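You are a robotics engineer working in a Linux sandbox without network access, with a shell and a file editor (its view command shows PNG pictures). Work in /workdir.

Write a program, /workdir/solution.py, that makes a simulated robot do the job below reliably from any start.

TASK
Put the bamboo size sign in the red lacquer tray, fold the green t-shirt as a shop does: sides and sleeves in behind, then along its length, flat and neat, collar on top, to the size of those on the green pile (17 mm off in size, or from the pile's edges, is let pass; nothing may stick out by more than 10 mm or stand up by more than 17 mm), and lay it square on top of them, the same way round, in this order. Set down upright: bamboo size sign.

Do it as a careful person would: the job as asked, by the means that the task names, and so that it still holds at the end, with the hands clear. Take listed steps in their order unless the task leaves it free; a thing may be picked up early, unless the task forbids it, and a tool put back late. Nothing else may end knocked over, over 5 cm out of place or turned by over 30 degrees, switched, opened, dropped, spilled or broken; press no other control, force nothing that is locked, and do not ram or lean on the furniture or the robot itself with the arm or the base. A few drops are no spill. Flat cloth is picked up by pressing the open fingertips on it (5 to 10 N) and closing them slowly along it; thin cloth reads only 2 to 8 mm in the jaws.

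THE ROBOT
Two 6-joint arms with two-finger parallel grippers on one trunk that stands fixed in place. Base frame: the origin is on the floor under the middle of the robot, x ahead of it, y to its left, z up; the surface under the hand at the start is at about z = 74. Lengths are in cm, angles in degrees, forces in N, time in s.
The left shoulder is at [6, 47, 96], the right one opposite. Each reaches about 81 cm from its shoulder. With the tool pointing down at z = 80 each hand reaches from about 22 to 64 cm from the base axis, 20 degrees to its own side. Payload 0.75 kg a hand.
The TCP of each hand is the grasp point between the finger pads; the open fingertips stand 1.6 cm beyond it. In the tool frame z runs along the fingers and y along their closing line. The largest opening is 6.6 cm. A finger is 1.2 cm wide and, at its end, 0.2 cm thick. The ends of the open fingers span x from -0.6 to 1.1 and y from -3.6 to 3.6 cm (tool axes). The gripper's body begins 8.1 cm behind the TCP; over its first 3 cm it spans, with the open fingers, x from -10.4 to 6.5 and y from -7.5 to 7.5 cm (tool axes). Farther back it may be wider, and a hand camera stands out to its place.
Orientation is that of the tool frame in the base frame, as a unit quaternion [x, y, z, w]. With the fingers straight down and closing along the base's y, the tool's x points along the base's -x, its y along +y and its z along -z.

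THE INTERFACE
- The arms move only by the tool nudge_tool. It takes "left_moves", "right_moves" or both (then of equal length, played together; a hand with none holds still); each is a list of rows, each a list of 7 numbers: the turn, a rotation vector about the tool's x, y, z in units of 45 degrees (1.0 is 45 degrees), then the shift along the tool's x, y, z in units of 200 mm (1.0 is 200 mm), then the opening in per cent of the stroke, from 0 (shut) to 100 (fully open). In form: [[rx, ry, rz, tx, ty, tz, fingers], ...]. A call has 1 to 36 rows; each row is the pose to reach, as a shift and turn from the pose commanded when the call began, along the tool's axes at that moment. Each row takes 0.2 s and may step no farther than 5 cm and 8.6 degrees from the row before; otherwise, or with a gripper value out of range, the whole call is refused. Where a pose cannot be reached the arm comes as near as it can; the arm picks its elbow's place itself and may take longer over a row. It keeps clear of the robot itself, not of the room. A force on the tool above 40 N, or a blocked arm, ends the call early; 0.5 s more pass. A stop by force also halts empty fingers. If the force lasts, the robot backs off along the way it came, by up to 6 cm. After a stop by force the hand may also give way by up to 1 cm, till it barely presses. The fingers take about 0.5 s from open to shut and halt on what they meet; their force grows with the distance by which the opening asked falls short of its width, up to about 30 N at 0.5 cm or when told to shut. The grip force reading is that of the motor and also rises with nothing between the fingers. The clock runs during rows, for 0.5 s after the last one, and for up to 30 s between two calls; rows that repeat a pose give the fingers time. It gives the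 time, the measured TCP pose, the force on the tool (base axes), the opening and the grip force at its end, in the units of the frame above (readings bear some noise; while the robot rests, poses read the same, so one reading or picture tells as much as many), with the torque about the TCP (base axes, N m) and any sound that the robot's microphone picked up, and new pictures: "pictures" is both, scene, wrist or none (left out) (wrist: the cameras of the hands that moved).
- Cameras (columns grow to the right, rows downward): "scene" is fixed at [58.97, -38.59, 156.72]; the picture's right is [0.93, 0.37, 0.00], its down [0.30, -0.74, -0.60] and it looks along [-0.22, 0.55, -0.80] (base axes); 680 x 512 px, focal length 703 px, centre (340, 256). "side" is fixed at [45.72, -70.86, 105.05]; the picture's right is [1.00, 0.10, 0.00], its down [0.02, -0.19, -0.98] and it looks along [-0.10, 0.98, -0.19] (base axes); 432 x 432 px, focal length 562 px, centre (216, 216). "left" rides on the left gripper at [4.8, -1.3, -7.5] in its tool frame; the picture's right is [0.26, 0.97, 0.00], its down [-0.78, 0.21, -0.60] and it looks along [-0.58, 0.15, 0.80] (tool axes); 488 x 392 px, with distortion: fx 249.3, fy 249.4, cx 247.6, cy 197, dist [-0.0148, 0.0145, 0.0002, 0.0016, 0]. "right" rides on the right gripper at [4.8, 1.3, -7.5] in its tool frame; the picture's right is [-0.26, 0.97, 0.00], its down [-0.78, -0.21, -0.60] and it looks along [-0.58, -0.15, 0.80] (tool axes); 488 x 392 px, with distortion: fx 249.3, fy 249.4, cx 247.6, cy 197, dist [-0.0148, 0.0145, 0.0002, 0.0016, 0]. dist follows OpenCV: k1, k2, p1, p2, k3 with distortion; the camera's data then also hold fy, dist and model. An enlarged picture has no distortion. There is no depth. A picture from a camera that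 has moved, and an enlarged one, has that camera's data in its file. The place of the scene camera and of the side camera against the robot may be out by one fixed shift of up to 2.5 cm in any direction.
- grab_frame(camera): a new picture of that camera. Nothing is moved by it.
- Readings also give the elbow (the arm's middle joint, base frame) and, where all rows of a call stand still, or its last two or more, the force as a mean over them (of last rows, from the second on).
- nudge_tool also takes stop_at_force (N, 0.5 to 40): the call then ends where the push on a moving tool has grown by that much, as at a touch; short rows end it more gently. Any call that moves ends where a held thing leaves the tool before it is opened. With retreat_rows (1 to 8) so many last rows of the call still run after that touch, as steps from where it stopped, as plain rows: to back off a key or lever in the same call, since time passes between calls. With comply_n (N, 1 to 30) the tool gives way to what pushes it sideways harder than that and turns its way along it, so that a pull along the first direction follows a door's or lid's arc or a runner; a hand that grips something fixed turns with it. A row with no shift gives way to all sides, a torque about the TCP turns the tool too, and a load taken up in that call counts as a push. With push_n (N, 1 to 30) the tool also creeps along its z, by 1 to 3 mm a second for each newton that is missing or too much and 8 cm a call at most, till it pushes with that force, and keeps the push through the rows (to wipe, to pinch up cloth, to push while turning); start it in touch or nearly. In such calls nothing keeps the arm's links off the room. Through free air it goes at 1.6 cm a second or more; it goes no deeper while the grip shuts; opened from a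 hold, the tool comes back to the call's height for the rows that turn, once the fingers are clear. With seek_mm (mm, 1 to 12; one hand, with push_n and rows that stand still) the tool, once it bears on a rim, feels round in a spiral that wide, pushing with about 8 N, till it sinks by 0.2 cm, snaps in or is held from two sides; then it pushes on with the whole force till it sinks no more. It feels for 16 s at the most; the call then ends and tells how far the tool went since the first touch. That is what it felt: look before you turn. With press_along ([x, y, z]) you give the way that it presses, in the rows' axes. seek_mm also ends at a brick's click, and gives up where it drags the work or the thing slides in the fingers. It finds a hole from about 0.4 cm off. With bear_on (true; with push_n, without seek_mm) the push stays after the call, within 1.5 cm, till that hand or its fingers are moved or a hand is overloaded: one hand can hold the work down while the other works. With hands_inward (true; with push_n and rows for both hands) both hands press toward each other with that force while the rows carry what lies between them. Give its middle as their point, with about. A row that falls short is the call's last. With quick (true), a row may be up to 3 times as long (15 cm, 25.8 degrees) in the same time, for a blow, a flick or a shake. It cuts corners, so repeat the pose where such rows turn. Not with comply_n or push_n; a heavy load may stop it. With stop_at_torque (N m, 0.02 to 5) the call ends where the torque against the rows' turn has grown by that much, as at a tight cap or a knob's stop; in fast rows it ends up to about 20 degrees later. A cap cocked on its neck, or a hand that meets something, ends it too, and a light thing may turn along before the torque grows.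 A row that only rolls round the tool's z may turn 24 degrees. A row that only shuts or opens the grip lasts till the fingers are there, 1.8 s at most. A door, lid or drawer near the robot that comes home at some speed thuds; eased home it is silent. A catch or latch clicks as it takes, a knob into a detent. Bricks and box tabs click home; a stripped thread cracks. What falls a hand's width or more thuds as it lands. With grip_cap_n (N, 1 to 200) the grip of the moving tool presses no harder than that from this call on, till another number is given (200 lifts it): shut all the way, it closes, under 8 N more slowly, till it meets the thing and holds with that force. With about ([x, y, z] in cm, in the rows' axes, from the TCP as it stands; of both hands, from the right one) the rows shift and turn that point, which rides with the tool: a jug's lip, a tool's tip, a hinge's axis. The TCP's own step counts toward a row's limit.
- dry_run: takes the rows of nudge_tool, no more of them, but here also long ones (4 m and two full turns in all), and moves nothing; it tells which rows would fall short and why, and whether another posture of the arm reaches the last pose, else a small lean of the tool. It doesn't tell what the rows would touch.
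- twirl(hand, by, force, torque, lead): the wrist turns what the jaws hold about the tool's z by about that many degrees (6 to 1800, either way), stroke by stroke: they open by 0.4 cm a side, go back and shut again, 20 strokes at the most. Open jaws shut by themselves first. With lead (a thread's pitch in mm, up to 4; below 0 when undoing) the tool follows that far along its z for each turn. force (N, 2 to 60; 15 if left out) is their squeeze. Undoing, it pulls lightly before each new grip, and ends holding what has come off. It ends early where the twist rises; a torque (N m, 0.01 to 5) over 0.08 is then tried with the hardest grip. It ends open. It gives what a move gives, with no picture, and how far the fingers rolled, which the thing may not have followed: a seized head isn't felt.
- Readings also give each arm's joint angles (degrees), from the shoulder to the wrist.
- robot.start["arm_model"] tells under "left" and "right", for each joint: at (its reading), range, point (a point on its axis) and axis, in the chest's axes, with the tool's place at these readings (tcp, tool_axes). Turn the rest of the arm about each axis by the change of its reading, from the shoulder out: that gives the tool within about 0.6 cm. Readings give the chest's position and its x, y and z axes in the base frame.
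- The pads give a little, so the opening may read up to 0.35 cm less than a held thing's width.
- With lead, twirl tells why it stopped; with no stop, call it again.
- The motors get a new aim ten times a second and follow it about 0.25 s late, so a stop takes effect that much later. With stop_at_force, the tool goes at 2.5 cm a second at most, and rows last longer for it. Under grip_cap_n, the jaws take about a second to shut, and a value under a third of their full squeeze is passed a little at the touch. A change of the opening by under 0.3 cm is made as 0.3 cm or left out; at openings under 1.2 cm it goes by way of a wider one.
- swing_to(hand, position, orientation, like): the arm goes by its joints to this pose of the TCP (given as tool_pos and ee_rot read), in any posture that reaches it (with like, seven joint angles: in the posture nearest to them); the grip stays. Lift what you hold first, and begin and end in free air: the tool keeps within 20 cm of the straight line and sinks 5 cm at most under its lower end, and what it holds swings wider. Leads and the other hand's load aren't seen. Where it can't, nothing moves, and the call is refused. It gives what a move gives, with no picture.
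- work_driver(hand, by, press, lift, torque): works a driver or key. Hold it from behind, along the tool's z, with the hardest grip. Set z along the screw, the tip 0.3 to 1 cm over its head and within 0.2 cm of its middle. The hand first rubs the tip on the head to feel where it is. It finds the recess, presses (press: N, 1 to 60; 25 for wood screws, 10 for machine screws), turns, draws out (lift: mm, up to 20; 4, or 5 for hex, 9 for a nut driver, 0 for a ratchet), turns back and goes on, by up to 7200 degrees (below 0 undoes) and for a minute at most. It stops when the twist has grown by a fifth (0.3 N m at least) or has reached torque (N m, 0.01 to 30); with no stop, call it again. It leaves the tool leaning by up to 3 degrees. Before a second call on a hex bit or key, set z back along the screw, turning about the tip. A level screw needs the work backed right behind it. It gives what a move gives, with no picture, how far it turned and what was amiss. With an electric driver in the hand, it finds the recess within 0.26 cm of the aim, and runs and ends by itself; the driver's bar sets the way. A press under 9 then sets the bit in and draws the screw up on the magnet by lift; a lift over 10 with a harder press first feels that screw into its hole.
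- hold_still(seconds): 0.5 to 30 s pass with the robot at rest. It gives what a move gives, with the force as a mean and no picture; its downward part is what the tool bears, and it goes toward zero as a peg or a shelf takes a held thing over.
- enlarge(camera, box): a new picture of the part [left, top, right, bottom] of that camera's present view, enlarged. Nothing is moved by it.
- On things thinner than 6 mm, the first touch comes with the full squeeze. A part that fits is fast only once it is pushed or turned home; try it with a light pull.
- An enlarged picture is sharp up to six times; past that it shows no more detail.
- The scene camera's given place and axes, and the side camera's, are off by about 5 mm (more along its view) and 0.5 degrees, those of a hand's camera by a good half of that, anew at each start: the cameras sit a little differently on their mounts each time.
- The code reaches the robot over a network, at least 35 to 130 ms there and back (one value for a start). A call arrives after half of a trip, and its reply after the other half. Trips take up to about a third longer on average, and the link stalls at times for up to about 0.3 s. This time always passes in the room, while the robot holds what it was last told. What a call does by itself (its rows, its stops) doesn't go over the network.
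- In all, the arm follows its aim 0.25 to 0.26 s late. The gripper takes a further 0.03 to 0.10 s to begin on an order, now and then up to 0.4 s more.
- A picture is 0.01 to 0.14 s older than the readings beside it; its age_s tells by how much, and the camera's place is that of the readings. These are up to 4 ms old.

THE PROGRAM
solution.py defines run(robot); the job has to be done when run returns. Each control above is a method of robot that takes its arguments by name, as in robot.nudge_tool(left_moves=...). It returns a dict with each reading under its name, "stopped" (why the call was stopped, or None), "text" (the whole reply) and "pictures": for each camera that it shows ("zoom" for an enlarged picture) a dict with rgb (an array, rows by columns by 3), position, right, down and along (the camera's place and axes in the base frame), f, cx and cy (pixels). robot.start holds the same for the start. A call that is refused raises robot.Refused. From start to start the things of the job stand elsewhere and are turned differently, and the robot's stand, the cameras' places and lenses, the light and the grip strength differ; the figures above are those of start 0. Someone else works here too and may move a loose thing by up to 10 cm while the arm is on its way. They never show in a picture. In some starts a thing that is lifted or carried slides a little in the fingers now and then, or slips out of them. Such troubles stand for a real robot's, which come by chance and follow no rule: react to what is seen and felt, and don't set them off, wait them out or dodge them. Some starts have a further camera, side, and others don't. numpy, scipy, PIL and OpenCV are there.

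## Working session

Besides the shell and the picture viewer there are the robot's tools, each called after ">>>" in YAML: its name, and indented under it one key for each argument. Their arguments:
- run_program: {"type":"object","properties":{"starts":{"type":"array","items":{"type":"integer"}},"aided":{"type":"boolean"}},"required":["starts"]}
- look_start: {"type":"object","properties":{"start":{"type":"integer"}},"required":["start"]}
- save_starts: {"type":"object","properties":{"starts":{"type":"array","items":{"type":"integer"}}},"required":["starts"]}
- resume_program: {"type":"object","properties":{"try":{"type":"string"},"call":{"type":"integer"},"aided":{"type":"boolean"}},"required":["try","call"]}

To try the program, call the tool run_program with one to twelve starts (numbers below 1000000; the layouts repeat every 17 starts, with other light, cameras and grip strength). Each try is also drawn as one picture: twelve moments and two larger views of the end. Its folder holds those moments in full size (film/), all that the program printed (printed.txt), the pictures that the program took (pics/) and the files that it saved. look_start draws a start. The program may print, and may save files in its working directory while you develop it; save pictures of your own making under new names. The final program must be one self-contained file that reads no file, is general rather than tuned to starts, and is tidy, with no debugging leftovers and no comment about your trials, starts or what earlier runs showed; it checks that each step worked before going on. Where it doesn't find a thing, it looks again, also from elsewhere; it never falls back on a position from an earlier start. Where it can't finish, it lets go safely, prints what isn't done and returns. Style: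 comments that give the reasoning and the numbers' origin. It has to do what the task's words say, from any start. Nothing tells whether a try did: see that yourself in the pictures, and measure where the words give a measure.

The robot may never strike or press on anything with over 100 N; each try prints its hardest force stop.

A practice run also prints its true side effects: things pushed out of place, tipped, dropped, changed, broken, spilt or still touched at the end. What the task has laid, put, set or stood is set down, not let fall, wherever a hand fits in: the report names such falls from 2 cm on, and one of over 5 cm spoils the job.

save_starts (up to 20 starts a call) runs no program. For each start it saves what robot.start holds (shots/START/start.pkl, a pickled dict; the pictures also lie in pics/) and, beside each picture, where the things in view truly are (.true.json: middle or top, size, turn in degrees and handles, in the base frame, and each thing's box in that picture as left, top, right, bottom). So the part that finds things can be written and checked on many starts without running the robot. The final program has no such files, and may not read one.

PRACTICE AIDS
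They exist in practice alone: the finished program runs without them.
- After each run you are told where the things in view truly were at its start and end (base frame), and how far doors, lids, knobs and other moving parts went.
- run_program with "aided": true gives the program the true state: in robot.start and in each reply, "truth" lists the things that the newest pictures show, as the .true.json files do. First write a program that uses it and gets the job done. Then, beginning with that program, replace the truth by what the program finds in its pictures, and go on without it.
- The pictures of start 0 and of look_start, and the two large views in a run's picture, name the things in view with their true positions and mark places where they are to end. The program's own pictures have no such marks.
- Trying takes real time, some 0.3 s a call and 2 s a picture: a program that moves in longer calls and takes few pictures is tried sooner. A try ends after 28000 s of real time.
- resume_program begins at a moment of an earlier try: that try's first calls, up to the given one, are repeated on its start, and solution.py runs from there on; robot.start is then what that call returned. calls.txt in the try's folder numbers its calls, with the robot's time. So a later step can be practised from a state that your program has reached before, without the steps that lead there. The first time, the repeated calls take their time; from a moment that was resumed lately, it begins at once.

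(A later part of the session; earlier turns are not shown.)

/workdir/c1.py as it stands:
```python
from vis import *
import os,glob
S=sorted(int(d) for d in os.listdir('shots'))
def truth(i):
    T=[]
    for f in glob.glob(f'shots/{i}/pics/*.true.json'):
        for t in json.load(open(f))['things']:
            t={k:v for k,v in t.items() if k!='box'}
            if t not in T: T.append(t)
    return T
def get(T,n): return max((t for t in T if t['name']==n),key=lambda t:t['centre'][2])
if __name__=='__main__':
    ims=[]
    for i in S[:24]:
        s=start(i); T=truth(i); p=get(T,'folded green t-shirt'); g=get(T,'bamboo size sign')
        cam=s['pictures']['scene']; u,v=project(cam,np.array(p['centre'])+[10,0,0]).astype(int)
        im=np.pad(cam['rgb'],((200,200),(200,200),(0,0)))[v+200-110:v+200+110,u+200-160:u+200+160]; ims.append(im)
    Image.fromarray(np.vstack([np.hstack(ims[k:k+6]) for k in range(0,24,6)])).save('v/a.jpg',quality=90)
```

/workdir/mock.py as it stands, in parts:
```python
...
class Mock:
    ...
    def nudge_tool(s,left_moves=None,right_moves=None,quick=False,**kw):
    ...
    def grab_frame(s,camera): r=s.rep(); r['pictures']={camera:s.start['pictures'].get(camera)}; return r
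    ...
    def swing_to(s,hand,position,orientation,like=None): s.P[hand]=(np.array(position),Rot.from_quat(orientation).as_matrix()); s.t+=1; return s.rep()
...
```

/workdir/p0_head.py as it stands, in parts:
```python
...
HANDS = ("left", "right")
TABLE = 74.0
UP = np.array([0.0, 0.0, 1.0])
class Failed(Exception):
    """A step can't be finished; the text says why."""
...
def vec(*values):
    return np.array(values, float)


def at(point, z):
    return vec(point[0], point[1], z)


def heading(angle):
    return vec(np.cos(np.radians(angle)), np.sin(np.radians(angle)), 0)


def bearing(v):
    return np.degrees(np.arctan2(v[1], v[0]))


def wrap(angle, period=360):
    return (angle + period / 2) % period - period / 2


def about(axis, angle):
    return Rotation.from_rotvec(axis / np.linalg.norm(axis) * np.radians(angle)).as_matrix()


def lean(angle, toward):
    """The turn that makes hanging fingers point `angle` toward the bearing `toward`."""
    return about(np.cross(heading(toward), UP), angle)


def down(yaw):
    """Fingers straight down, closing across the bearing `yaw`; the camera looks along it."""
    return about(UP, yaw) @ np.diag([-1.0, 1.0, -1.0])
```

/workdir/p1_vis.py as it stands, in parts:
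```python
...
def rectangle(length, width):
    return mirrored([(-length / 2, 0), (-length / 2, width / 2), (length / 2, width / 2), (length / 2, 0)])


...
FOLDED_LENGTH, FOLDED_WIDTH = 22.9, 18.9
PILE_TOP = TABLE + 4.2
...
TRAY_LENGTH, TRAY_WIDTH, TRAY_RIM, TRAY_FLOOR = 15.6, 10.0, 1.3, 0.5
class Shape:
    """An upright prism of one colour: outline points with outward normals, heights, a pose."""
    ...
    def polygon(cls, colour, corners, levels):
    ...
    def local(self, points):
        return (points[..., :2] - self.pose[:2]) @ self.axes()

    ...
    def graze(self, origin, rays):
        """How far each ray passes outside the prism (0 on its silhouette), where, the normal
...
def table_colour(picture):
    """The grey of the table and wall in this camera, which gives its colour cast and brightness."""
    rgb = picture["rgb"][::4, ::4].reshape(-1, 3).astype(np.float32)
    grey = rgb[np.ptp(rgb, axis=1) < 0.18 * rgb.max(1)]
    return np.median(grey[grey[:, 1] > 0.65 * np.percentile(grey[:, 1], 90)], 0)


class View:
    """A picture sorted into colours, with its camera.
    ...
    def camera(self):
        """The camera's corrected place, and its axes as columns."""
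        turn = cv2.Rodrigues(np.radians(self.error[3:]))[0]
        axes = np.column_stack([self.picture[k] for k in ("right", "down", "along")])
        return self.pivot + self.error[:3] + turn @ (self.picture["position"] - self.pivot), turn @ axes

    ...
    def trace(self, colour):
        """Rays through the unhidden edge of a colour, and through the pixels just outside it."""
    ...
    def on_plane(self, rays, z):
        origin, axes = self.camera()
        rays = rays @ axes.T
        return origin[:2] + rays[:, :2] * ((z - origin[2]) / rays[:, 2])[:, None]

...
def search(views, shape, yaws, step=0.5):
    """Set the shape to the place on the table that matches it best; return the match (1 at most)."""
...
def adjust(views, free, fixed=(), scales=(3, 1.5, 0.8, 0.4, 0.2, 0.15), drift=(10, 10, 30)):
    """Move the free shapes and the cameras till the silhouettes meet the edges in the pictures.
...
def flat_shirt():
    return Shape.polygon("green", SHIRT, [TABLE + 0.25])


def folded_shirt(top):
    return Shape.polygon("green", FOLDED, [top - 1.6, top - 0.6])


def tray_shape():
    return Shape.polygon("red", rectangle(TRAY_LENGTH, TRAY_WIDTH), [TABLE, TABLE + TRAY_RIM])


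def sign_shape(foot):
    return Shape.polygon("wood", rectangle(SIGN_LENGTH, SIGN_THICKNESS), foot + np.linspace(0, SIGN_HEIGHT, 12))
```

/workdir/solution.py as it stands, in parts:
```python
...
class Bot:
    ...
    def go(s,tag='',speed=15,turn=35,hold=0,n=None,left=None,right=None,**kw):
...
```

View /workdir/v/a.png

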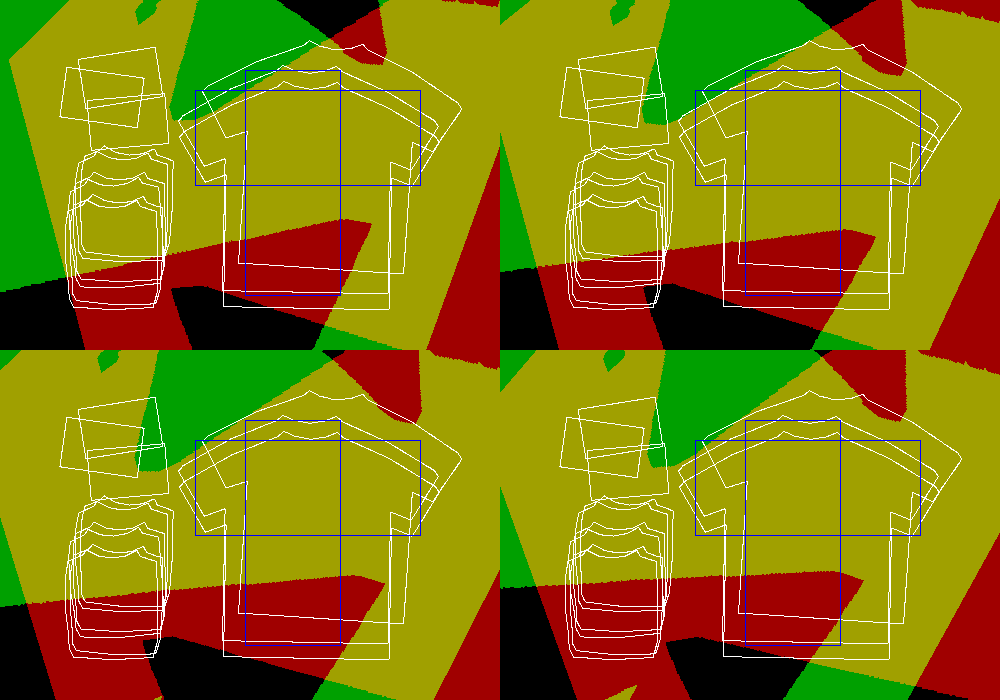

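```bash
cd /workdir && cat >> p1_vis.py <<'E'
def cloth_outline(views, pile, low, high):
    """The edge of the cloth as it lies, without the pile. A camera sees an edge that faces it
    at the height `low`, and one that faces away at `high`."""
    points, normals = [], []
    for view in views:
        edge, outside = view.trace("green")
        origin, axes = view.camera()
        clear = np.ones(len(edge), bool)
        for shirt in pile:
            miss, _, _, beside = shirt.graze(origin, edge @ axes.T)
            clear &= (miss > 0) & (np.hypot(miss, beside) > 1.5)
        edge, outside = edge[clear], outside[clear]
        foot = view.on_plane(edge, low)
        normal = view.on_plane(outside, low) - foot
        # Perspective keeps tangents, not normals, so the normal is found from the tangent.
        along = edge + np.cross(UP, outside - edge)
        tangent = view.on_plane(along, low) - foot
        normal -= tangent * ((normal * tangent).sum(1) / (tangent ** 2).sum(1).clip(1e-12))[:, None]
        normal /= np.linalg.norm(normal, axis=1, keepdims=True).clip(1e-9)
        facing = ((origin[:2] - foot) * normal).sum(1) > 0
        points.append(np.where(facing[:, None], foot, view.on_plane(edge, high)))
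        normals.append(normal)
    if sum(map(len, points)) < 50:
        raise Failed("the t-shirt is not in sight")
    return Shape("green", np.vstack(points), np.vstack(normals), [low, high])


def side_of(outline, frame, facing, start, end):
    """The straight side of an outline whose normal is `facing` degrees from the frame's axis, as
    its distance from the frame's origin at both ends of the stretch from `start` to `end`.

    The stretch is counted along the frame's axis for a long side, and across it for an end."""
    out = heading(frame.yaw + facing)[:2]
    position = frame.local(outline.points)[:, 0 if facing % 180 else 1]
    use = (outline.normals @ out > 0.75) & (position > start) & (position < end)
    if use.sum() < 5:
        raise Failed("an edge of the t-shirt is not where it should be")
    share = (position[use] - start) / (end - start) - 0.5
    distance = (outline.points[use] - frame.pose[:2]) @ out
    level, rise = np.median(distance), 0.0
    for scale in (1.5, 1, 0.6, 0.4, 0.4):
        weight = 1 / (1 + ((distance - level - rise * share) / scale) ** 2)
        basis = np.column_stack([np.ones_like(share), share])
        level, rise = np.linalg.solve(basis.T @ (basis * weight[:, None]) + np.diag([0, 0.05]),
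                                      basis.T @ (weight * distance))
    return vec(level - rise / 2, level + rise / 2)


E
cat > p2_arm.py <<'E'
# ---------------------------------------------------------------- moving

FINGERTIP = 1.6   # beyond the TCP
STROKE = 6.6      # the largest opening
SHOULDER = {"left": vec(6, 47, 96), "right": vec(6, -47, 96)}


def spare_reach(hand, tip, turn):
    """How much farther the wrist could go. From the arm model: links of 30.6 and 30 cm, 21.6 cm
    from wrist to fingertips, and an upper arm that can't sink under 4.6 cm above the shoulder."""
    wrist = tip - 21.6 * turn[:, 2] - SHOULDER[hand]
    if wrist[2] > 9:
        return 60.3 - np.linalg.norm(wrist)
    return 30.25 + np.sqrt(max(30 ** 2 - (wrist[2] - 4.6) ** 2, 0)) - np.hypot(*wrist[:2])


def within_reach(hand, tip, turn):
    """The pose, with the fingers leant away from the shoulder as far as it takes to get there."""
    away = bearing(tip - SHOULDER[hand])
    turns = [lean(angle, away) @ turn for angle in range(0, 61, 2)]
    return tip, max(turns, key=lambda t: min(spare_reach(hand, tip, t), 1.5))


class Arms:
    """Moves both arms through poses of the base frame, keeping track of what was commanded."""

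    def __init__(self, robot):
        self.robot, self.readings = robot, robot.start
        self.aim = {hand: self.pose(hand) for hand in HANDS}
        self.opening = {hand: self.width(hand) for hand in HANDS}

    def pose(self, hand):
        turn = Rotation.from_quat(self.readings[hand + "_ee_rot"]).as_matrix()
        return vec(*self.readings[hand + "_tool_pos"]) + FINGERTIP * turn[:, 2], turn

    def tip(self, hand):
        return self.pose(hand)[0]

    def width(self, hand):
        return self.readings[hand + "_width"]

    def lag(self, hand):
        """How far the soft arm rests from its aim."""
        return self.aim[hand][0] - self.tip(hand)

    def move(self, ways, speed=14, rows=1, hold=0, **options):
        """Go through each hand's list of (tip, turn, opening); what is left out or None stays.

        Each leg takes at least `rows` rows, and the last pose is kept for `hold` more.
        Returns whether the end was reached."""
        most_turn = 22 if options.get("quick") else 8  # degrees a row, under the limits 25.8 and 8.6
        paths = {hand: [(*self.aim[hand], self.opening[hand])] for hand in ways}
        for leg in zip(*ways.values()):
            ends = {hand: [old if new is None else new for old, new in zip(paths[hand][-1], (*goal, None, None))]
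                    for hand, goal in zip(ways, leg)}
            twists = {hand: Rotation.from_matrix(paths[hand][-1][1].T @ ends[hand][1]).as_rotvec() for hand in ways}
            count = int(np.ceil(max(rows, *(np.linalg.norm(ends[h][0] - paths[h][-1][0]) / (0.2 * speed) for h in ways),
                                    *(np.degrees(np.linalg.norm(twists[h])) / most_turn for h in ways))))
            for hand, (end, _, final) in ends.items():
                tip, turn, opening = paths[hand][-1]
                for t in np.arange(1, count + 1) / count:
                    # The fingers shut by degrees but open at once: small steps open are slow.
                    paths[hand].append((tip + t * (end - tip), turn @ cv2.Rodrigues(t * twists[hand])[0],
                                        max(final, opening + t * (final - opening))))
        paths = {hand: path[1:] + path[-1:] * hold for hand, path in paths.items()}
        length = len(next(iter(paths.values())))
        return all(self.send({hand: path[k:k + 36] for hand, path in paths.items()}, options)
                   for k in range(0, length, 36))

    def send(self, paths, options):
        moves = {}
        for hand, path in paths.items():
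            start, axes = self.aim[hand]
            moves[hand + "_moves"] = [
                [*(Rotation.from_matrix(axes.T @ turn).as_rotvec(degrees=True) / 45).tolist(),
                 *(axes.T @ (tip - start - FINGERTIP * (turn[:, 2] - axes[:, 2])) / 20).tolist(),
                 float(np.clip(100 * opening / STROKE, 0, 100))] for tip, turn, opening in path]
        reply = self.robot.nudge_tool(**moves, **options)
        self.readings = {**self.readings, **reply}
        arrived = not reply["stopped"] and "out of reach" not in reply["text"]
        for hand, path in paths.items():
            tip, turn, self.opening[hand] = path[-1]
            if not arrived:
                tip, turn = self.pose(hand)
            elif "push_n" in options:
                # Pressing has moved the aim; the arm gives about 1.1 mm a newton.
                tip = tip + turn[:, 2] * (self.tip(hand)[2] - 0.11 * options["push_n"] - tip[2]) / turn[2, 2]
            self.aim[hand] = tip, turn
        return arrived

    def travel(self, ways, **options):
        return self.move(ways, speed=45, quick=True, **options)

    def shift(self, steps, opening=None, **options):
        return self.move({hand: [(*within_reach(hand, self.aim[hand][0] + step, self.aim[hand][1]), opening)]
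                          for hand, step in steps.items()}, **options)

    def settle(self, hand, tip, turn):
        """Go to a pose by the joints, which also makes the commanded pose known again."""
        reply = self.robot.swing_to(hand=hand, position=(tip - FINGERTIP * turn[:, 2]).tolist(),
                                    orientation=Rotation.from_matrix(turn).as_quat().tolist(),
                                    like=self.robot.start[hand + "_joint angles"])
        self.readings = {**self.readings, **reply}
        self.aim[hand] = tip, turn


E
cat > p3_job.py <<'E'
# ---------------------------------------------------------------- the job

# From these poses the two hand cameras together see the pile, the tray and all the work.
LOOKOUT = {"left": (vec(31, 39, 116), down(-90)), "right": (vec(40, -37, 114), down(78))}
HAND_ERROR = (0.6, 2.5)    # cm and degrees by which a hand is truly off its reading
SCENE_ERROR = (1.3, 0.5)   # the same for the scene camera
KNOWN_ERROR = (0.03, 0.05)  # what is left once a camera has been fitted at that very pose

LAYER = 0.4                # thickness of the cloth
NECK, COLLAR = 43.8, 45.3  # from the hem to the back of the neck, and to the collar's tips
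STRIP_WIDTH = FOLDED_WIDTH - 0.2
PACKET_LENGTH = FOLDED_LENGTH - 0.5
P = dict(skew=30, arc=0.7, hem_lean=35, sleeve_lean=0, lift=12, scoop=(14, 45), depth=3.5, top=25.8)


class Job:
    def __init__(self, robot):
        self.robot, self.arms = robot, Arms(robot)
        self.grey, self.errors, self.views = {}, {}, []
        self.shirt, self.tray, self.sign = flat_shirt(), tray_shape(), sign_shape(PILE_TOP)
        self.pile = [folded_shirt(PILE_TOP), folded_shirt(PILE_TOP - 2.1)]
        self.middle = None

    # ------------------------------------------------------------ looking

    def view(self, camera, fitted=False):
        picture = self.robot.grab_frame(camera=camera)["pictures"][camera]
        grey = self.grey.setdefault(camera, table_colour(picture))
        pivot = self.arms.tip(camera) if camera in HANDS else vec(*picture["position"])
        if fitted and camera in self.errors:
            return View(picture, grey, pivot, KNOWN_ERROR, self.errors[camera])
        return View(picture, grey, pivot, HAND_ERROR if camera in HANDS else SCENE_ERROR)

    def look(self, cameras=HANDS):
        arms = self.arms
        arms.travel({hand: [(*LOOKOUT[hand], STROKE)] for hand in HANDS}, hold=2)
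        for hand in HANDS:
            if np.linalg.norm(arms.tip(hand) - LOOKOUT[hand][0]) > 1.8:  # more than sag and friction
                arms.settle(hand, *LOOKOUT[hand])
        self.views = [self.view(camera, fitted=True) for camera in cameras]

    def survey(self):
        """Find everything, and fit the cameras to it: the known outlines show how each is off."""
        cameras = (*HANDS, "scene")
        self.look(cameras)
        note('match', search(self.views, self.shirt, range(-40, 41, 5), step=1),
             search(self.views[::2], self.pile[0], range(-30, 31, 6)),
             search(self.views[::2], self.tray, range(-180, 0, 10)))
        self.pile[1].pose = self.pile[0].pose.copy()
        note('seen', adjust(self.views, [self.shirt, self.tray, *self.pile]))
        self.errors = {camera: view.error for camera, view in zip(cameras, self.views)}
        note('errors', *self.errors.values())
        note('poses', self.shirt.pose, self.tray.pose, *(p.pose for p in self.pile))
        # The pile stands in the front half of a table that is 55 cm deep.
        self.middle = self.pile[0].pose[0] + 11.2

    def hand_error(self, hand, shapes):
        """Where the fingertips truly are against the shapes, less where they are read."""
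        view = self.view(hand)
        seen = adjust([view], [], shapes, scales=(1.2, 0.6, 0.3, 0.2))
        note('hand error', hand, view.error, seen)
        return view.error[:3]

    # ------------------------------------------------------------ the sign

    def plan_placing(self):
        """The lean of the grip on the sign, and the sign's place and yaw in the tray.

        The hand leans in the sign's own plane, which keeps the pads flat on it, brings a far
        tray within reach and keeps the hand's body from standing out behind the tray."""
        tray = self.tray
        yaw = wrap(tray.yaw + 90, 180) - 90
        behind = (tray.points @ tray.axes().T)[:, 0].max() + tray.pose[0]
        choices = []
        for angle in (20, 30, 40):
            for twist in (0, 10, -10, 20, -20):
                for nearer in (0, 0.6, 1.2):
                    place = tray.point(z=TABLE + 3) - nearer * heading(yaw + 90)
                    turn = lean(angle, yaw + twist) @ down(yaw + twist)
                    body = (place - 9.7 * turn[:, 2])[0] + 7.5 * abs(turn[0, 1])
                    trouble = max(1.5 - spare_reach("left", place, turn), 0) + max(body - behind, 0)
                    choices.append((10 * trouble + nearer + abs(twist) / 12 + angle / 30, angle, yaw + twist, place))
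        return min(choices, key=lambda choice: choice[0])[1:]

    def move_sign(self):
        arms, sign = self.arms, self.sign
        note('sign match', search(self.views[::2], sign, range(-180, 0, 10)), adjust(self.views, [sign]), sign.pose)
        angle, _, _ = self.plan_placing()
        for _ in range(4):
            yaw = wrap(sign.yaw + 90, 180) - 90
            grip = sign.point(z=PILE_TOP + 2.2) + 0.5 * heading(yaw)
            turn = lean(angle, yaw) @ down(yaw)
            arms.travel({"left": [(grip + 8 * UP, turn, STROKE)]}, hold=2)
            view, before = self.view("left"), sign.pose.copy()
            note('sign near', search([view], sign, range(-180, 0, 10)), adjust([view], [sign], self.pile), sign.pose, view.error)
            if np.linalg.norm((sign.pose - before)[:2]) < 2:
                break
        grip = sign.point(z=PILE_TOP + 2.2) + 0.5 * heading(yaw) - view.error[:3] + arms.lag("left")
        arms.move({"left": [(grip + 5 * UP,), (grip,)]})
        self.view('left')
        arms.move({"left": [(None, None, 0)]})
        held = arms.tip("left")[2] - PILE_TOP
        arms.shift({"left": 3 * UP})
        note('sign width', arms.width('left'), held)
        if not 2.4 < arms.width("left") < 3.4:
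            raise Failed("the sign is not in the hand")
        _, yaw, place = self.plan_placing()
        turn = lean(angle, yaw) @ down(yaw)
        arms.move({"left": [(at(place, arms.aim["left"][0][2] - 0.5) + 0.5 * heading(yaw), turn)]}, hold=1)
        views = [self.view("left"), self.view("right", fitted=True), self.view("scene", fitted=True)]
        note('tray', search(views[1:], self.tray, range(-180, 0, 10)), adjust(views, [self.tray]), self.tray.pose, views[0].error)
        _, yaw, place = self.plan_placing()
        turn = lean(angle, yaw) @ down(yaw)
        place = at(place - views[0].error[:3], TABLE + TRAY_FLOOR + held) + 0.5 * heading(yaw)
        arms.move({"left": [(place + 4 * UP, turn), (place + 1.3 * UP,)]}, speed=8)
        arms.shift({"left": -1.3 * UP}, rows=4, hold=2, push_n=2)
        arms.move({"left": [(None, None, 5.5)]})
        arms.shift({"left": 9 * UP})
        self.look((*HANDS, "scene"))
        placed = sign_shape(TABLE + TRAY_FLOOR)
        note('placed', search(self.views, placed, range(-180, 0, 10)), adjust(self.views, [placed]), placed.pose)

    # ------------------------------------------------------------ handling cloth

    def hover(self, grips, opening, shapes=None, height=2.5):
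        """Bring the hands over their grips (tip, turn). Returns for each what has to be added to
        a true place to get its reading."""
        arms = self.arms
        arms.travel({hand: [(tip + (height + 7) * UP, turn, opening)] for hand, (tip, turn) in grips.items()})
        arms.move({hand: [(tip + height * UP,)] for hand, (tip, _) in grips.items()}, hold=1)
        return {hand: -at(self.hand_error(hand, shapes), 0) if shapes else np.zeros(3) for hand in grips}

    def press(self, tips, force):
        """From a hover, go over the places `tips` (as read) and press down."""
        arms = self.arms
        steps = {hand: at(tip - arms.tip(hand), -0.8) + 1.7 * at(arms.aim[hand][1][:, 2], 0) / arms.aim[hand][1][2, 2]
                 for hand, tip in tips.items()}
        arms.shift(steps, rows=2, hold=6, push_n=force)

    def shut(self, ways, force, rows):
        arms = self.arms
        if not arms.move(ways, rows=rows, push_n=force):
            arms.move({hand: [(None, None, 0)] for hand in ways})

    def holding(self, hands):
        return all(self.arms.width(hand) > 0.08 for hand in hands)  # empty jaws read 0

    def pinch(self, grips, shapes):
        """Pinch up a ridge of flat cloth."""
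        offsets = self.hover(grips, 3.6, shapes)
        self.press({hand: grips[hand][0] + offsets[hand] for hand in grips}, 6)
        self.shut({hand: [(self.arms.aim[hand][0] - 0.1 * UP, None, 0)] for hand in grips}, 6, rows=5)
        return offsets

    def clamp(self, edges, shapes, depth, opening, leans, thickness=LAYER):
        """Take edges (point, outward bearing, hand's yaw) flat between the pads.

        One fingertip presses on the cloth `depth` inside the edge and stays there. The other
        slides in along the table and turns the edge up, while the hand leans from leans[0] to
        leans[1]. Unlike a pinched ridge, this leaves no doubled cloth behind."""
        arms = self.arms

        def pose(hand, share):
            point, out, yaw = edges[hand]
            angle = np.interp(share, (0, 1), leans)
            half = opening * (1 - share) / 2
            tip = point + (half * np.cos(np.radians(angle)) - depth) * heading(out)
            return within_reach(hand, at(tip, TABLE + half * np.sin(np.radians(angle))), lean(angle, out + 180) @ down(yaw))

        grips = {hand: pose(hand, 0) for hand in edges}
        offsets = self.hover(grips, opening, shapes, height=2.3 + thickness / 2)
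        self.press({hand: grips[hand][0] + offsets[hand] for hand in edges}, 4)
        snap(*edges)
        # A pressed hand trails its aim by about half a centimetre.
        self.shut({hand: [(arms.aim[hand][0] + pose(hand, s)[0] - grips[hand][0] - 0.5 * heading(edges[hand][1]),
                           pose(hand, s)[1], opening * (1 - s)) for s in np.arange(1, 7) / 6] for hand in edges}, 4, rows=1)
        snap(*edges)
        return offsets

    def carry(self, ways, speed=12, **options):
        """Carry cloth through (tip, turn) poses."""
        self.arms.move({hand: [within_reach(hand, *pose) for pose in way] for hand, way in ways.items()}, speed, **options)

    def slide(self, touches, yaws, centre, stages, thickness):
        """Turn and shift the cloth on the table with the shut fingertips pressed on it.

        `stages` lists the turn so far and where `centre` then is."""
        arms = self.arms
        self.hover({hand: within_reach(hand, touches[hand] + thickness * UP, down(yaws[hand])) for hand in HANDS}, 0, height=2)
        self.press(touches, 3)
        between = (touches["left"] + touches["right"]) / 2
        ways = {}
        for hand, touch in touches.items():
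            # The hands aim 0.8 cm farther apart each, or their lag would push up a wrinkle.
            arm = touch - centre + 0.8 * heading(bearing(touch - between))
            ways[hand] = [(at(place + about(UP, angle) @ arm, arms.aim[hand][0][2]), down(yaws[hand] + angle))
                          for angle, place in stages]
        self.carry(ways, speed=14, rows=2, push_n=3)
        arms.shift({hand: 6 * UP for hand in HANDS}, speed=20)

    def let_go(self, wipes, opening=2.4):
        """Open, and leave along the cloth, so that the trailing finger lays the held bit flat."""
        arms = self.arms
        arms.move({hand: [(None, None, opening)] for hand in wipes})
        snap('side')
        self.carry({hand: [(arms.aim[hand][0] + step, arms.aim[hand][1]) for step in (wipe, 1.2 * wipe + 7 * UP)]
                    for hand, wipe in wipes.items()})

    def shirt_part(self, wanted):
        """Fit one part of the flat outline alone: a wrinkle elsewhere then doesn't matter."""
        part = self.shirt.part(wanted)
        seen = adjust(self.views, [part], self.pile, scales=(1.2, 0.6, 0.3, 0.2), drift=(2, 2, 5))[0]
        note('part', part.pose, seen)
        return part

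    # ------------------------------------------------------------ folding

    def turn_shirt(self):
        """Slide the flat shirt round till its collar points left."""
        shirt = self.shirt
        note('shirt', search(self.views, shirt, range(-40, 41, 5), step=1), adjust(self.views, [shirt], self.pile), shirt.pose)
        centre = shirt.point(22.5)
        along = next((a for a in range(32, 16, -1) if np.linalg.norm((shirt.point(a, 12) - SHOULDER["left"])[:2]) < 68), 16)
        # The shirt first moves right, so that its sleeve passes the pile.
        aside = min(centre[1], -11.5)
        stages = [((90 - shirt.yaw) * s, vec(np.interp(s, (0, 0.25, 0.6, 1), (centre[0], self.middle, self.middle - 1, self.middle)),
                                             np.interp(s, (0, 0.13, 0.5, 1), (centre[1], aside, aside, -8)), TABLE))
                  for s in np.arange(1, 13) / 12]
        self.slide({"left": shirt.point(along, 12), "right": shirt.point(8, -10)}, {"left": -70, "right": 20}, centre, stages, LAYER)
        self.look()
        note('shirt', search(self.views, shirt, range(60, 121, 5), step=1), adjust(self.views, [shirt], self.pile), shirt.pose)

    def fold_first_side(self):
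        """Lift the shirt by the near fold line and lay it on its face, away from the robot."""
        top = self.shirt_part(lambda along, across: (along > 29) & (across > -8))
        hem = self.shirt_part(lambda along, across: (along < 14) & (across > -8))
        line = STRIP_WIDTH / 2 + 1.1  # the bend takes this much
        points = {"left": top.point(39, line + 0.5), "right": hem.point(3.5, line)}
        turns = {"left": down(top.yaw - 180), "right": down(hem.yaw)}
        outline = cloth_outline(self.views, self.pile, TABLE + 0.25, TABLE + 0.25)
        self.pinch({hand: within_reach(hand, points[hand] + LAYER * UP, turns[hand]) for hand in HANDS}, [outline, *self.pile])
        # The cloth hangs 36 cm. The path keeps it taut, so that it is drawn flat as it lands.
        ys, turns = {"left": 10.5, "right": -25.8}, {"left": down(-90), "right": down(90)}
        self.carry({hand: [(at(self.arms.aim[hand][0], TABLE + 4), turns[hand]), (vec(points[hand][0], ys[hand], TABLE + 17), turns[hand])]
                    + [(vec(x, ys[hand], TABLE + z), turns[hand]) for x, z in ((29, 32), (23.5, 39))] for hand in HANDS}, speed=18)
        path = ((25, 36), (31.5, 28.5), (39, 23.5), (47.5, 17), (54.5, 9.5), (58.5, 4), (61, 1.5))
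        self.carry({hand: [(vec(x, ys[hand], TABLE + z), lean(np.interp(x, (45, 61), (0, 16)), 0) @ turns[hand]) for x, z in path]
                    for hand in HANDS}, speed=14)
        self.arms.move({hand: [(None, None, 2.4)] for hand in HANDS})
        snap('side')
        self.carry({hand: [(vec(x, ys[hand], TABLE + z), lean(32, 0) @ turns[hand]) for x, z in ((63.5, 2.4), (63, 9))] for hand in HANDS})
        self.shirt.pose = vec(62 - STRIP_WIDTH / 2, ys["right"] - 3.2, 90)
        self.look()

    def fold_second_side(self):
        """Fold the near side over, by its cuff and its hem corner, to the pile's width."""
        arms = self.arms
        sleeve = self.shirt_part(lambda along, across: across > 17)
        body = self.shirt_part(lambda along, across: (along < 23) & (across > 0))
        outline = cloth_outline(self.views, self.pile, TABLE + 0.3, TABLE + 0.5)
        far = side_of(outline, body, -90, 1, 41)
        note('far', far)
        fold = [body.point(along, STRIP_WIDTH - distance) for along, distance in zip((1, 41), far)]
        axis = bearing(fold[1] - fold[0])
        over = heading(axis - 90)
        depth, skew = 2.4, P['skew']
        edges = {"left": (sleeve.point(32.3, 25.15), sleeve.yaw + 90 + skew, sleeve.yaw - 180 + skew),
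                 "right": (body.point(2.2, 16.55), body.yaw + 90, body.yaw)}
        offsets = self.clamp(edges, [outline, *self.pile], depth, 4.6, (8, 8))
        ways, wipes = {}, {}
        for hand, (point, out, yaw) in edges.items():
            start = point - depth * heading(out)
            radius = (fold[0] - start) @ over
            twist = -2 * wrap(out - axis - 90)
            wipes[hand] = 3.5 * heading(out + 180 + twist) + 0.3 * UP
            final, height = (P['sleeve_lean'], 2.4) if hand == "left" else (P['hem_lean'], 1.6)
            ways[hand] = [(start + offsets[hand] + over * (radius + 0.2) * (1 - np.cos(np.pi * s))
                           + UP * (P['arc'] * radius * np.sin(np.pi * s) + 0.8 + (height - 0.8) * s),
                           lean(8 - (8 + final) * s, out + 180 + twist * s) @ down(yaw + twist * s)) for s in np.arange(1, 9) / 8]
        self.carry(ways, speed=14)
        note('ends', *(arms.tip(h) - ways[h][-1][0] for h in HANDS))
        self.let_go(wipes)
        self.shirt.pose = vec(*(fold[0] + over * STRIP_WIDTH / 2 - heading(axis))[:2], axis)
        self.look()
        snap('side')

    def measure_strip(self):
        """Set the shirt's frame on the folded strip; returns its outline and its width at both ends."""
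        strip = Shape.polygon("green", [(a + COLLAR / 2 - 0.7, b) for a, b in rectangle(NECK, STRIP_WIDTH)], [TABLE + 0.6])
        match = search(self.views, strip, self.shirt.yaw + np.arange(-15, 16, 5), step=1)
        outline = cloth_outline(self.views, self.pile, TABLE + 0.5, TABLE + 0.7)
        for _ in range(2):
            left, right = side_of(outline, strip, 90, 1, 41), side_of(outline, strip, -90, 1, 41)
            ends = [strip.point(along, across) for along, across in zip((1, 41), (left - right) / 2)]
            yaw = bearing(ends[1] - ends[0])
            hem = side_of(outline, strip, 180, -7, 7).mean()
            strip.pose = vec(*(ends[0] - (1 + hem) * heading(yaw))[:2], strip.yaw + wrap(yaw - strip.yaw))
        self.shirt.pose = strip.pose
        note('strip', match, strip.pose, left + right, side_of(outline, strip, 0, -2.5, 2.5))
        return outline, left + right

    def turn_strip(self):
        """Slide the strip round till it lies beside the pile, its collar toward the robot."""
        self.measure_strip()
        strip, pile = self.shirt, self.pile[0]
        centre = strip.point(22.5)
        # 33 cm from the pile's middle leaves room for the leaning hand between the two.
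        end = vec(43.5, pile.pose[1] - 33.5 + (43.5 - pile.pose[0]) * np.tan(np.radians(pile.yaw)), TABLE)
        stages = [((180 + pile.yaw - strip.yaw) * s, vec(np.interp(s, (0, 0.6, 0.8, 1), (centre[0], 42, 42, end[0])),
                                                          np.interp(s, (0, 0.4, 1), (centre[1], centre[1], end[1])), TABLE))
                  for s in np.arange(1, 13) / 12]
        self.slide({"left": strip.point(36), "right": strip.point(10)}, {"left": -90, "right": 10}, centre, stages, 3 * LAYER)
        strip.pose[2] = 180 + pile.yaw
        self.look()

    def fold_in_half(self):
        """Take both shoulders from the side and turn the collar half over onto the hem half."""
        outline, _ = self.measure_strip()
        strip, pile = self.shirt, self.pile[0]
        held = side_of(outline, strip, 0, -2.5, 2.5).mean() - 4.8
        ahead = strip.yaw - 180
        signs = {"left": 1, "right": -1}
        depth = 2.6
        edges = {hand: (strip.point(held, -sign * side_of(outline, strip, -90 * sign, held - 4, held + 2).mean()), ahead + 90 * sign, ahead)
                 for hand, sign in signs.items()}
        offsets = self.clamp(edges, [outline, *self.pile], depth, 5.2, (9, 28), 2 * LAYER)
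        spread = np.linalg.norm(edges["left"][0] - edges["right"][0]) / 2 - depth + 0.3
        start = (edges["left"][0] + edges["right"][0]) / 2
        forward, leftward = heading(ahead), heading(ahead + 90)
        crease = max((pile.point(-PACKET_LENGTH / 2) - start) @ forward, 22.5 - start[0])
        reach = PACKET_LENGTH - (COLLAR - NECK + 4.8)
        path = ((0, 4, 0), (crease / 3, 12, 40), (crease, P['top'], 75), (crease + 0.5, 19, 90), (crease + 0.4 * reach, 15.5, 115),
                (crease + 0.75 * reach, 10.5, 145), (crease + 0.95 * reach, 6, 170), (crease + reach + 0.4, 3.6, 180))

        def pose(hand, along, z, roll):
            sign = signs[hand]
            flat = lean(90 - 35 * np.cos(np.radians(roll)), ahead - 90 * sign) @ down(ahead)
            turn = lean(-15 * np.sin(np.radians(roll)), ahead - 90 * sign) @ about(leftward, roll) @ flat
            return start + offsets[hand] + along * forward + sign * spread * leftward + z * UP, turn

        self.carry({hand: [pose(hand, *p) for p in path[:4]] for hand in HANDS})
        snap('side', 'scene', 'left')
        self.carry({hand: [pose(hand, *p) for p in path[4:]] for hand in HANDS})
        snap('scene', 'left')
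        self.let_go({hand: 5 * sign * leftward + 0.8 * UP for hand, sign in signs.items()})
        self.shirt.pose = vec(*(start + (crease + PACKET_LENGTH / 2) * forward)[:2], ahead)
        note('packet aim', self.shirt.pose)
        self.look()
        snap('side', 'scene')

    def measure_packet(self):
        packet = folded_shirt(TABLE + 2.6)
        match = search(self.views, packet, self.shirt.yaw + np.arange(-15, 16, 5)) if 0 else 0
        packet.pose = self.shirt.pose.copy()
        outline = cloth_outline(self.views, self.pile, TABLE + 0.8, TABLE + 2.0)
        for _ in range(2):
            left, right = side_of(outline, packet, 90, -9, 7), side_of(outline, packet, -90, -9, 7)
            crease = side_of(outline, packet, 180, -7, 7)
            collar = np.percentile(packet.local(outline.points)[:, 0], 98)
            slant = np.degrees((np.diff(left - right)[0] / 16 + np.diff(crease)[0] / 14) / 3)
            packet.pose = vec(*packet.point((collar - crease.mean()) / 2, (left - right).mean() / 2)[:2], packet.yaw + slant)
        size = vec(collar + crease.mean(), (left + right).mean())
        note('packet', packet.pose, size, left, right, crease)
        return packet, outline, size

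    def lay_on_pile(self):
        """Take the packet by its left edge and draw it onto the pile."""
        arms, pile = self.arms, self.pile[0]
        packet, outline, size = self.measure_packet()
        depth = P['depth']
        offset = self.clamp({"left": (packet.point(0, size[1] / 2), packet.yaw + 90, packet.yaw)}, [outline, *self.pile],
                            depth, STROKE, P['scoop'], 6 * LAYER)["left"]
        start, end = packet.point(0, size[1] / 2 - depth) + offset, pile.point(0, size[1] / 2 - depth) + offset
        gap = pile.local(start)
        lift = P['lift']
        path = [(gap[0], gap[1] + 0.5, 4), (gap[0] / 2, gap[1] + 7, lift - 1), (0, -9, lift), (0, -2, lift - 1), (0, size[1] / 2 - depth - 2, 7.6), (0, size[1] / 2 - depth + 0.3, 6.4)]
        way = [(pile.point(a, b, TABLE + z) + (offset if k > 1 else 0), lean(50, pile.yaw - 90) @ down(pile.yaw)) for k, (a, b, z) in enumerate(path)]
        self.carry({"left": way[:3]}, speed=10)
        snap('side', 'scene', 'left', 'right')
        self.carry({"left": way[3:]}, speed=8)
        snap('scene', 'left')
        self.let_go({"left": 5.5 * heading(pile.yaw + 90) + UP}, opening=3.5)
        self.look((*HANDS, "scene"))
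        snap('side')


def run(robot):
    job = Job(robot)
    for step in (job.survey, job.move_sign, job.turn_shirt, job.fold_first_side, job.fold_second_side,
                 job.turn_strip, job.fold_in_half, job.lay_on_pile):
        stage(job, step.__name__)
        step()
E
cat > dev.py <<'E'


# ================= development wrapper (not part of the final program)
import os, pickle, time, traceback
_f = open('log.txt', 'w') if 'runs' in os.getcwd() else None
def _log(*a): print(*a, file=_f, flush=True)
def note(*a): _log('  #', *[np.round(np.array(x, float), 2).tolist() if not isinstance(x, str) else x for x in a])
def startno(): return int(os.getcwd().split('start')[-1].split('_')[0])
class _Proxy:
    def __init__(s, r): s.r = r; s.start = r.start; s.Refused = r.Refused; s.L = [('start', {}, r.start)]; s.job = None
    def __getattr__(s, name):
        def call(**kw):
            rep = getattr(s.r, name)(**kw)
            who = [f.name for f in traceback.extract_stack()[:-1] if f.name not in ('send', '<genexpr>', 'move', '<dictcomp>', '<listcomp>', 'run', '<module>')][-3:]
            s.L.append(('.'.join(who), kw, rep))
            if name != 'grab_frame':
                o = f"[{len(s.L)-1}] {'.'.join(who)} t={rep.get('time')}" + (f" STOP={rep['stopped']}" if rep.get('stopped') else '')
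                for h in HANDS:
                    if h + '_moves' in kw or kw.get('hand') == h:
                        R = Rotation.from_quat(rep[h + '_ee_rot']).as_matrix()
                        o += f" | {h[0]} {(rep[h+'_tool_pos']+1.6*R[:,2]).round(1).tolist()} F={np.round(rep[h+'_force']).astype(int).tolist()} w={rep[h+'_width']} g={rep[h+'_gripper_force']:.0f}"
                x = [l for l in rep['text'].split('\n') if l and not l.startswith(('left_', 'right_', 'chest', 'time', 'left joints', 'right joints', 'picture'))]
                _log(o + (f'\n   TEXT {x}' if x else ''))
            return rep
        return call
_px = None
def snap(*cams):
    for c in cams:
        if c in _px.start['pictures']: _px.grab_frame(camera=c)
def stage(job, name):
    _px.job = job
    _log(f'== {name} (after call {len(_px.L)-1}) cpu={time.process_time():.1f}')
    _px.S.append((name, len(_px.L) - 1, dict(grey=dict(job.grey), errors=dict(job.errors), middle=job.middle, poses=[s.pose.copy() for s in (job.shirt, job.tray, job.sign, *job.pile)])))
    if name == STOP_AT: raise Failed('stop here')
_run = run
def run(robot):
    global _px
    _px = _Proxy(robot); _px.S = []
    P.update(VARIANTS.get(startno(), {})); _log(P)
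    try: _run(_px)
    except Exception: _log(traceback.format_exc())
    finally:
        if _f: pickle.dump((_px.L, _px.S), open('log.pkl', 'wb'))
E
cat > var.py <<'E'
STOP_AT = 'turn_shirt'
VARIANTS = {}
E
cat > build.sh <<'E'
cat p0_head.py p1_vis.py p2_arm.py p3_job.py dev.py var.py > solution.py
E
sh build.sh; python3 - <<'E'
from c1 import *
for i in range(17):
    T=truth(i); c=np.array(get(T,'green t-shirt')['own_corners']); p=get(T,'folded green t-shirt'); t=get(T,'lacquer tray')
    print(i,'hem',((c[0]+c[1])/2)[:2].round(1),'pile',p['centre'][:2],p['yaw'],'tray',t['centre'][:2],t['yaw'],'side' in start(i)['pictures'],np.round(start(i)['pictures']['scene']['position']), np.round(start(i)['left_tool_pos']),np.round(start(i)['right_tool_pos']))
print([ (i,np.round(start(i)['pictures']['side']['position'])) for i in S if 'side' in start(i)['pictures']])
E
```

```text
0 hem [21.5 -6. ] pile [33.5, 31.7] -87.0 tray [64.4, 30.9] -81.0 True [ 59. -39. 157.] [34. 32. 99.] [ 28.  -5. 105.]
1 hem [ 23.4 -10.6] pile [33.0, 30.0] -93.0 tray [58.6, 30.2] -65.0 True [ -2. 104. 157.] [ 45.  37. 105.] [ 28.  -4. 104.]
2 hem [24.4 -6. ] pile [33.4, 33.3] -85.0 tray [63.3, 33.7] -67.0 True [ 62. -45. 151.] [44. 36. 98.] [35. -3. 98.]
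3 hem [24.  -3.4] pile [33.5, 33.0] -86.0 tray [57.6, 32.3] -81.0 True [ 55. -47. 146.] [42. 30. 98.] [29. -3. 94.]
4 hem [24.4 -4.4] pile [33.4, 30.6] -89.0 tray [62.0, 31.5] -59.0 True [ 47. -43. 155.] [ 39.  31. 100.] [29. -2. 94.]
5 hem [25.6 -5.5] pile [33.0, 32.9] -86.0 tray [59.1, 37.2] -91.0 True [ 12.  86. 133.] [ 38.  33. 104.] [29. -2. 94.]
6 hem [24.3 -3.8] pile [33.7, 32.6] -85.0 tray [58.5, 34.1] -100.0 True [ 46. 119. 149.] [ 41.  35. 100.] [ 28.  -5. 107.]
7 hem [22.8 -3.6] pile [33.3, 31.7] -94.0 tray [62.0, 36.7] -90.0 True [ 35. -75. 173.] [35. 33. 98.] [ 29.  -3. 104.]
8 hem [18.4 -6.2] pile [29.1, 32.6] -90.0 tray [55.6, 29.4] -85.0 True [-27.  47. 145.] [35. 34. 98.] [ 50. -47.  97.]
9 hem [24.2 -4.7] pile [33.1, 30.0] -93.0 tray [60.4, 32.7] -95.0 True [ 50. -43. 152.] [ 40.  38. 103.] [34. -8. 98.]
10 hem [28.2 -8.6] pile [38.1, 29.9] -83.0 tray [62.3, 30.3] -81.0 True [ 64. 127. 198.] [ 39.  26. 103.] [35. -6. 97.]
11 hem [24.8 -4.5] pile [32.7, 30.5] -92.0 tray [60.3, 30.7] -63.0 True [ 61. -35. 157.] [47. 35. 99.] [35. -4. 96.]
12 hem [26.3 -9.2] pile [38.7, 30.6] -91.0 tray [60.5, 34.6] -98.0 True [ 48.  87. 133.] [45. 27. 97.] [ 28.  -5. 105.]
13 hem [ 26.2 -10.5] pile [33.2, 31.0] -90.0 tray [61.2, 27.8] -90.0 True [ 59. -41. 155.] [42. 29. 97.] [ 34.  -7. 100.]
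14 hem [22.7 -3.6] pile [32.7, 30.1] -89.0 tray [60.6, 32.0] -56.0 True [ 49. -52. 146.] [ 36.  28. 101.] [ 29.  -1. 104.]
15 hem [ 24.  -10.8] pile [33.4, 30.4] -85.0 tray [54.7, 31.5] -90.0 True [ 51. -40. 155.] [ 36.  22. 106.] [28. -5. 94.]
16 hem [27.4 -9.4] pile [38.7, 31.5] -94.0 tray [65.3, 29.7] -93.0 True [ 23.  99. 170.] [ 34.  24. 104.] [ 28.  -5. 107.]
[(0, array([ 46., -71., 105.])), (1, array([-32.,  49., 123.])), (2, array([-23., 106., 141.])), (3, array([  9.,  91., 106.])), (4, array([  7., 128., 115.])), (5, array([ 55., -61., 125.])), (6, array([ 41., -99., 129.])), (7, array([ -2.,  90., 104.])), (8, array([ 23.,  87., 115.])), (9, array([  2.,  85., 121.])), (10, array([ 20., 120., 136.])), (11, array([ 12.,  91., 114.])), (12, array([-32.,  95., 140.])), (13, array([  6.,  82., 121.])), (14, array([  4.,  89., 114.])), (15, array([ 46.,  92., 106.])), (16, array([-41., 130., 156.])), (17, array([ 39.,  96., 112.])), (18, array([  9., -64., 120.])), (19, array([  53., -101.,  125.])), (22, array([-23., 116., 121.])), (24, array([ -8.,  83., 120.])), (25, array([ 44.,  82., 130.])), (27, array([ 65., 123., 123.])), (29, array([ 62., -64., 121.])), (30, array([ 38., 126., 115.])), (33, array([-68., 116., 138.])), (34, array([-10., 111., 140.])), (39, array([ 32., -64., 122.])), (42, array([ 26., 117., 137.])), (44, array([ 41., -71., 110.])), (50, array([ 25., -70., 108.])), (51, array([  54., -103.,  120.])), (56, array([ 58., -65., 112.])), (68, array([  59., -102.,  122.])), (73, array([ 28., 100., 104.])), (85, array([ 38., 124., 139.]))]
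```

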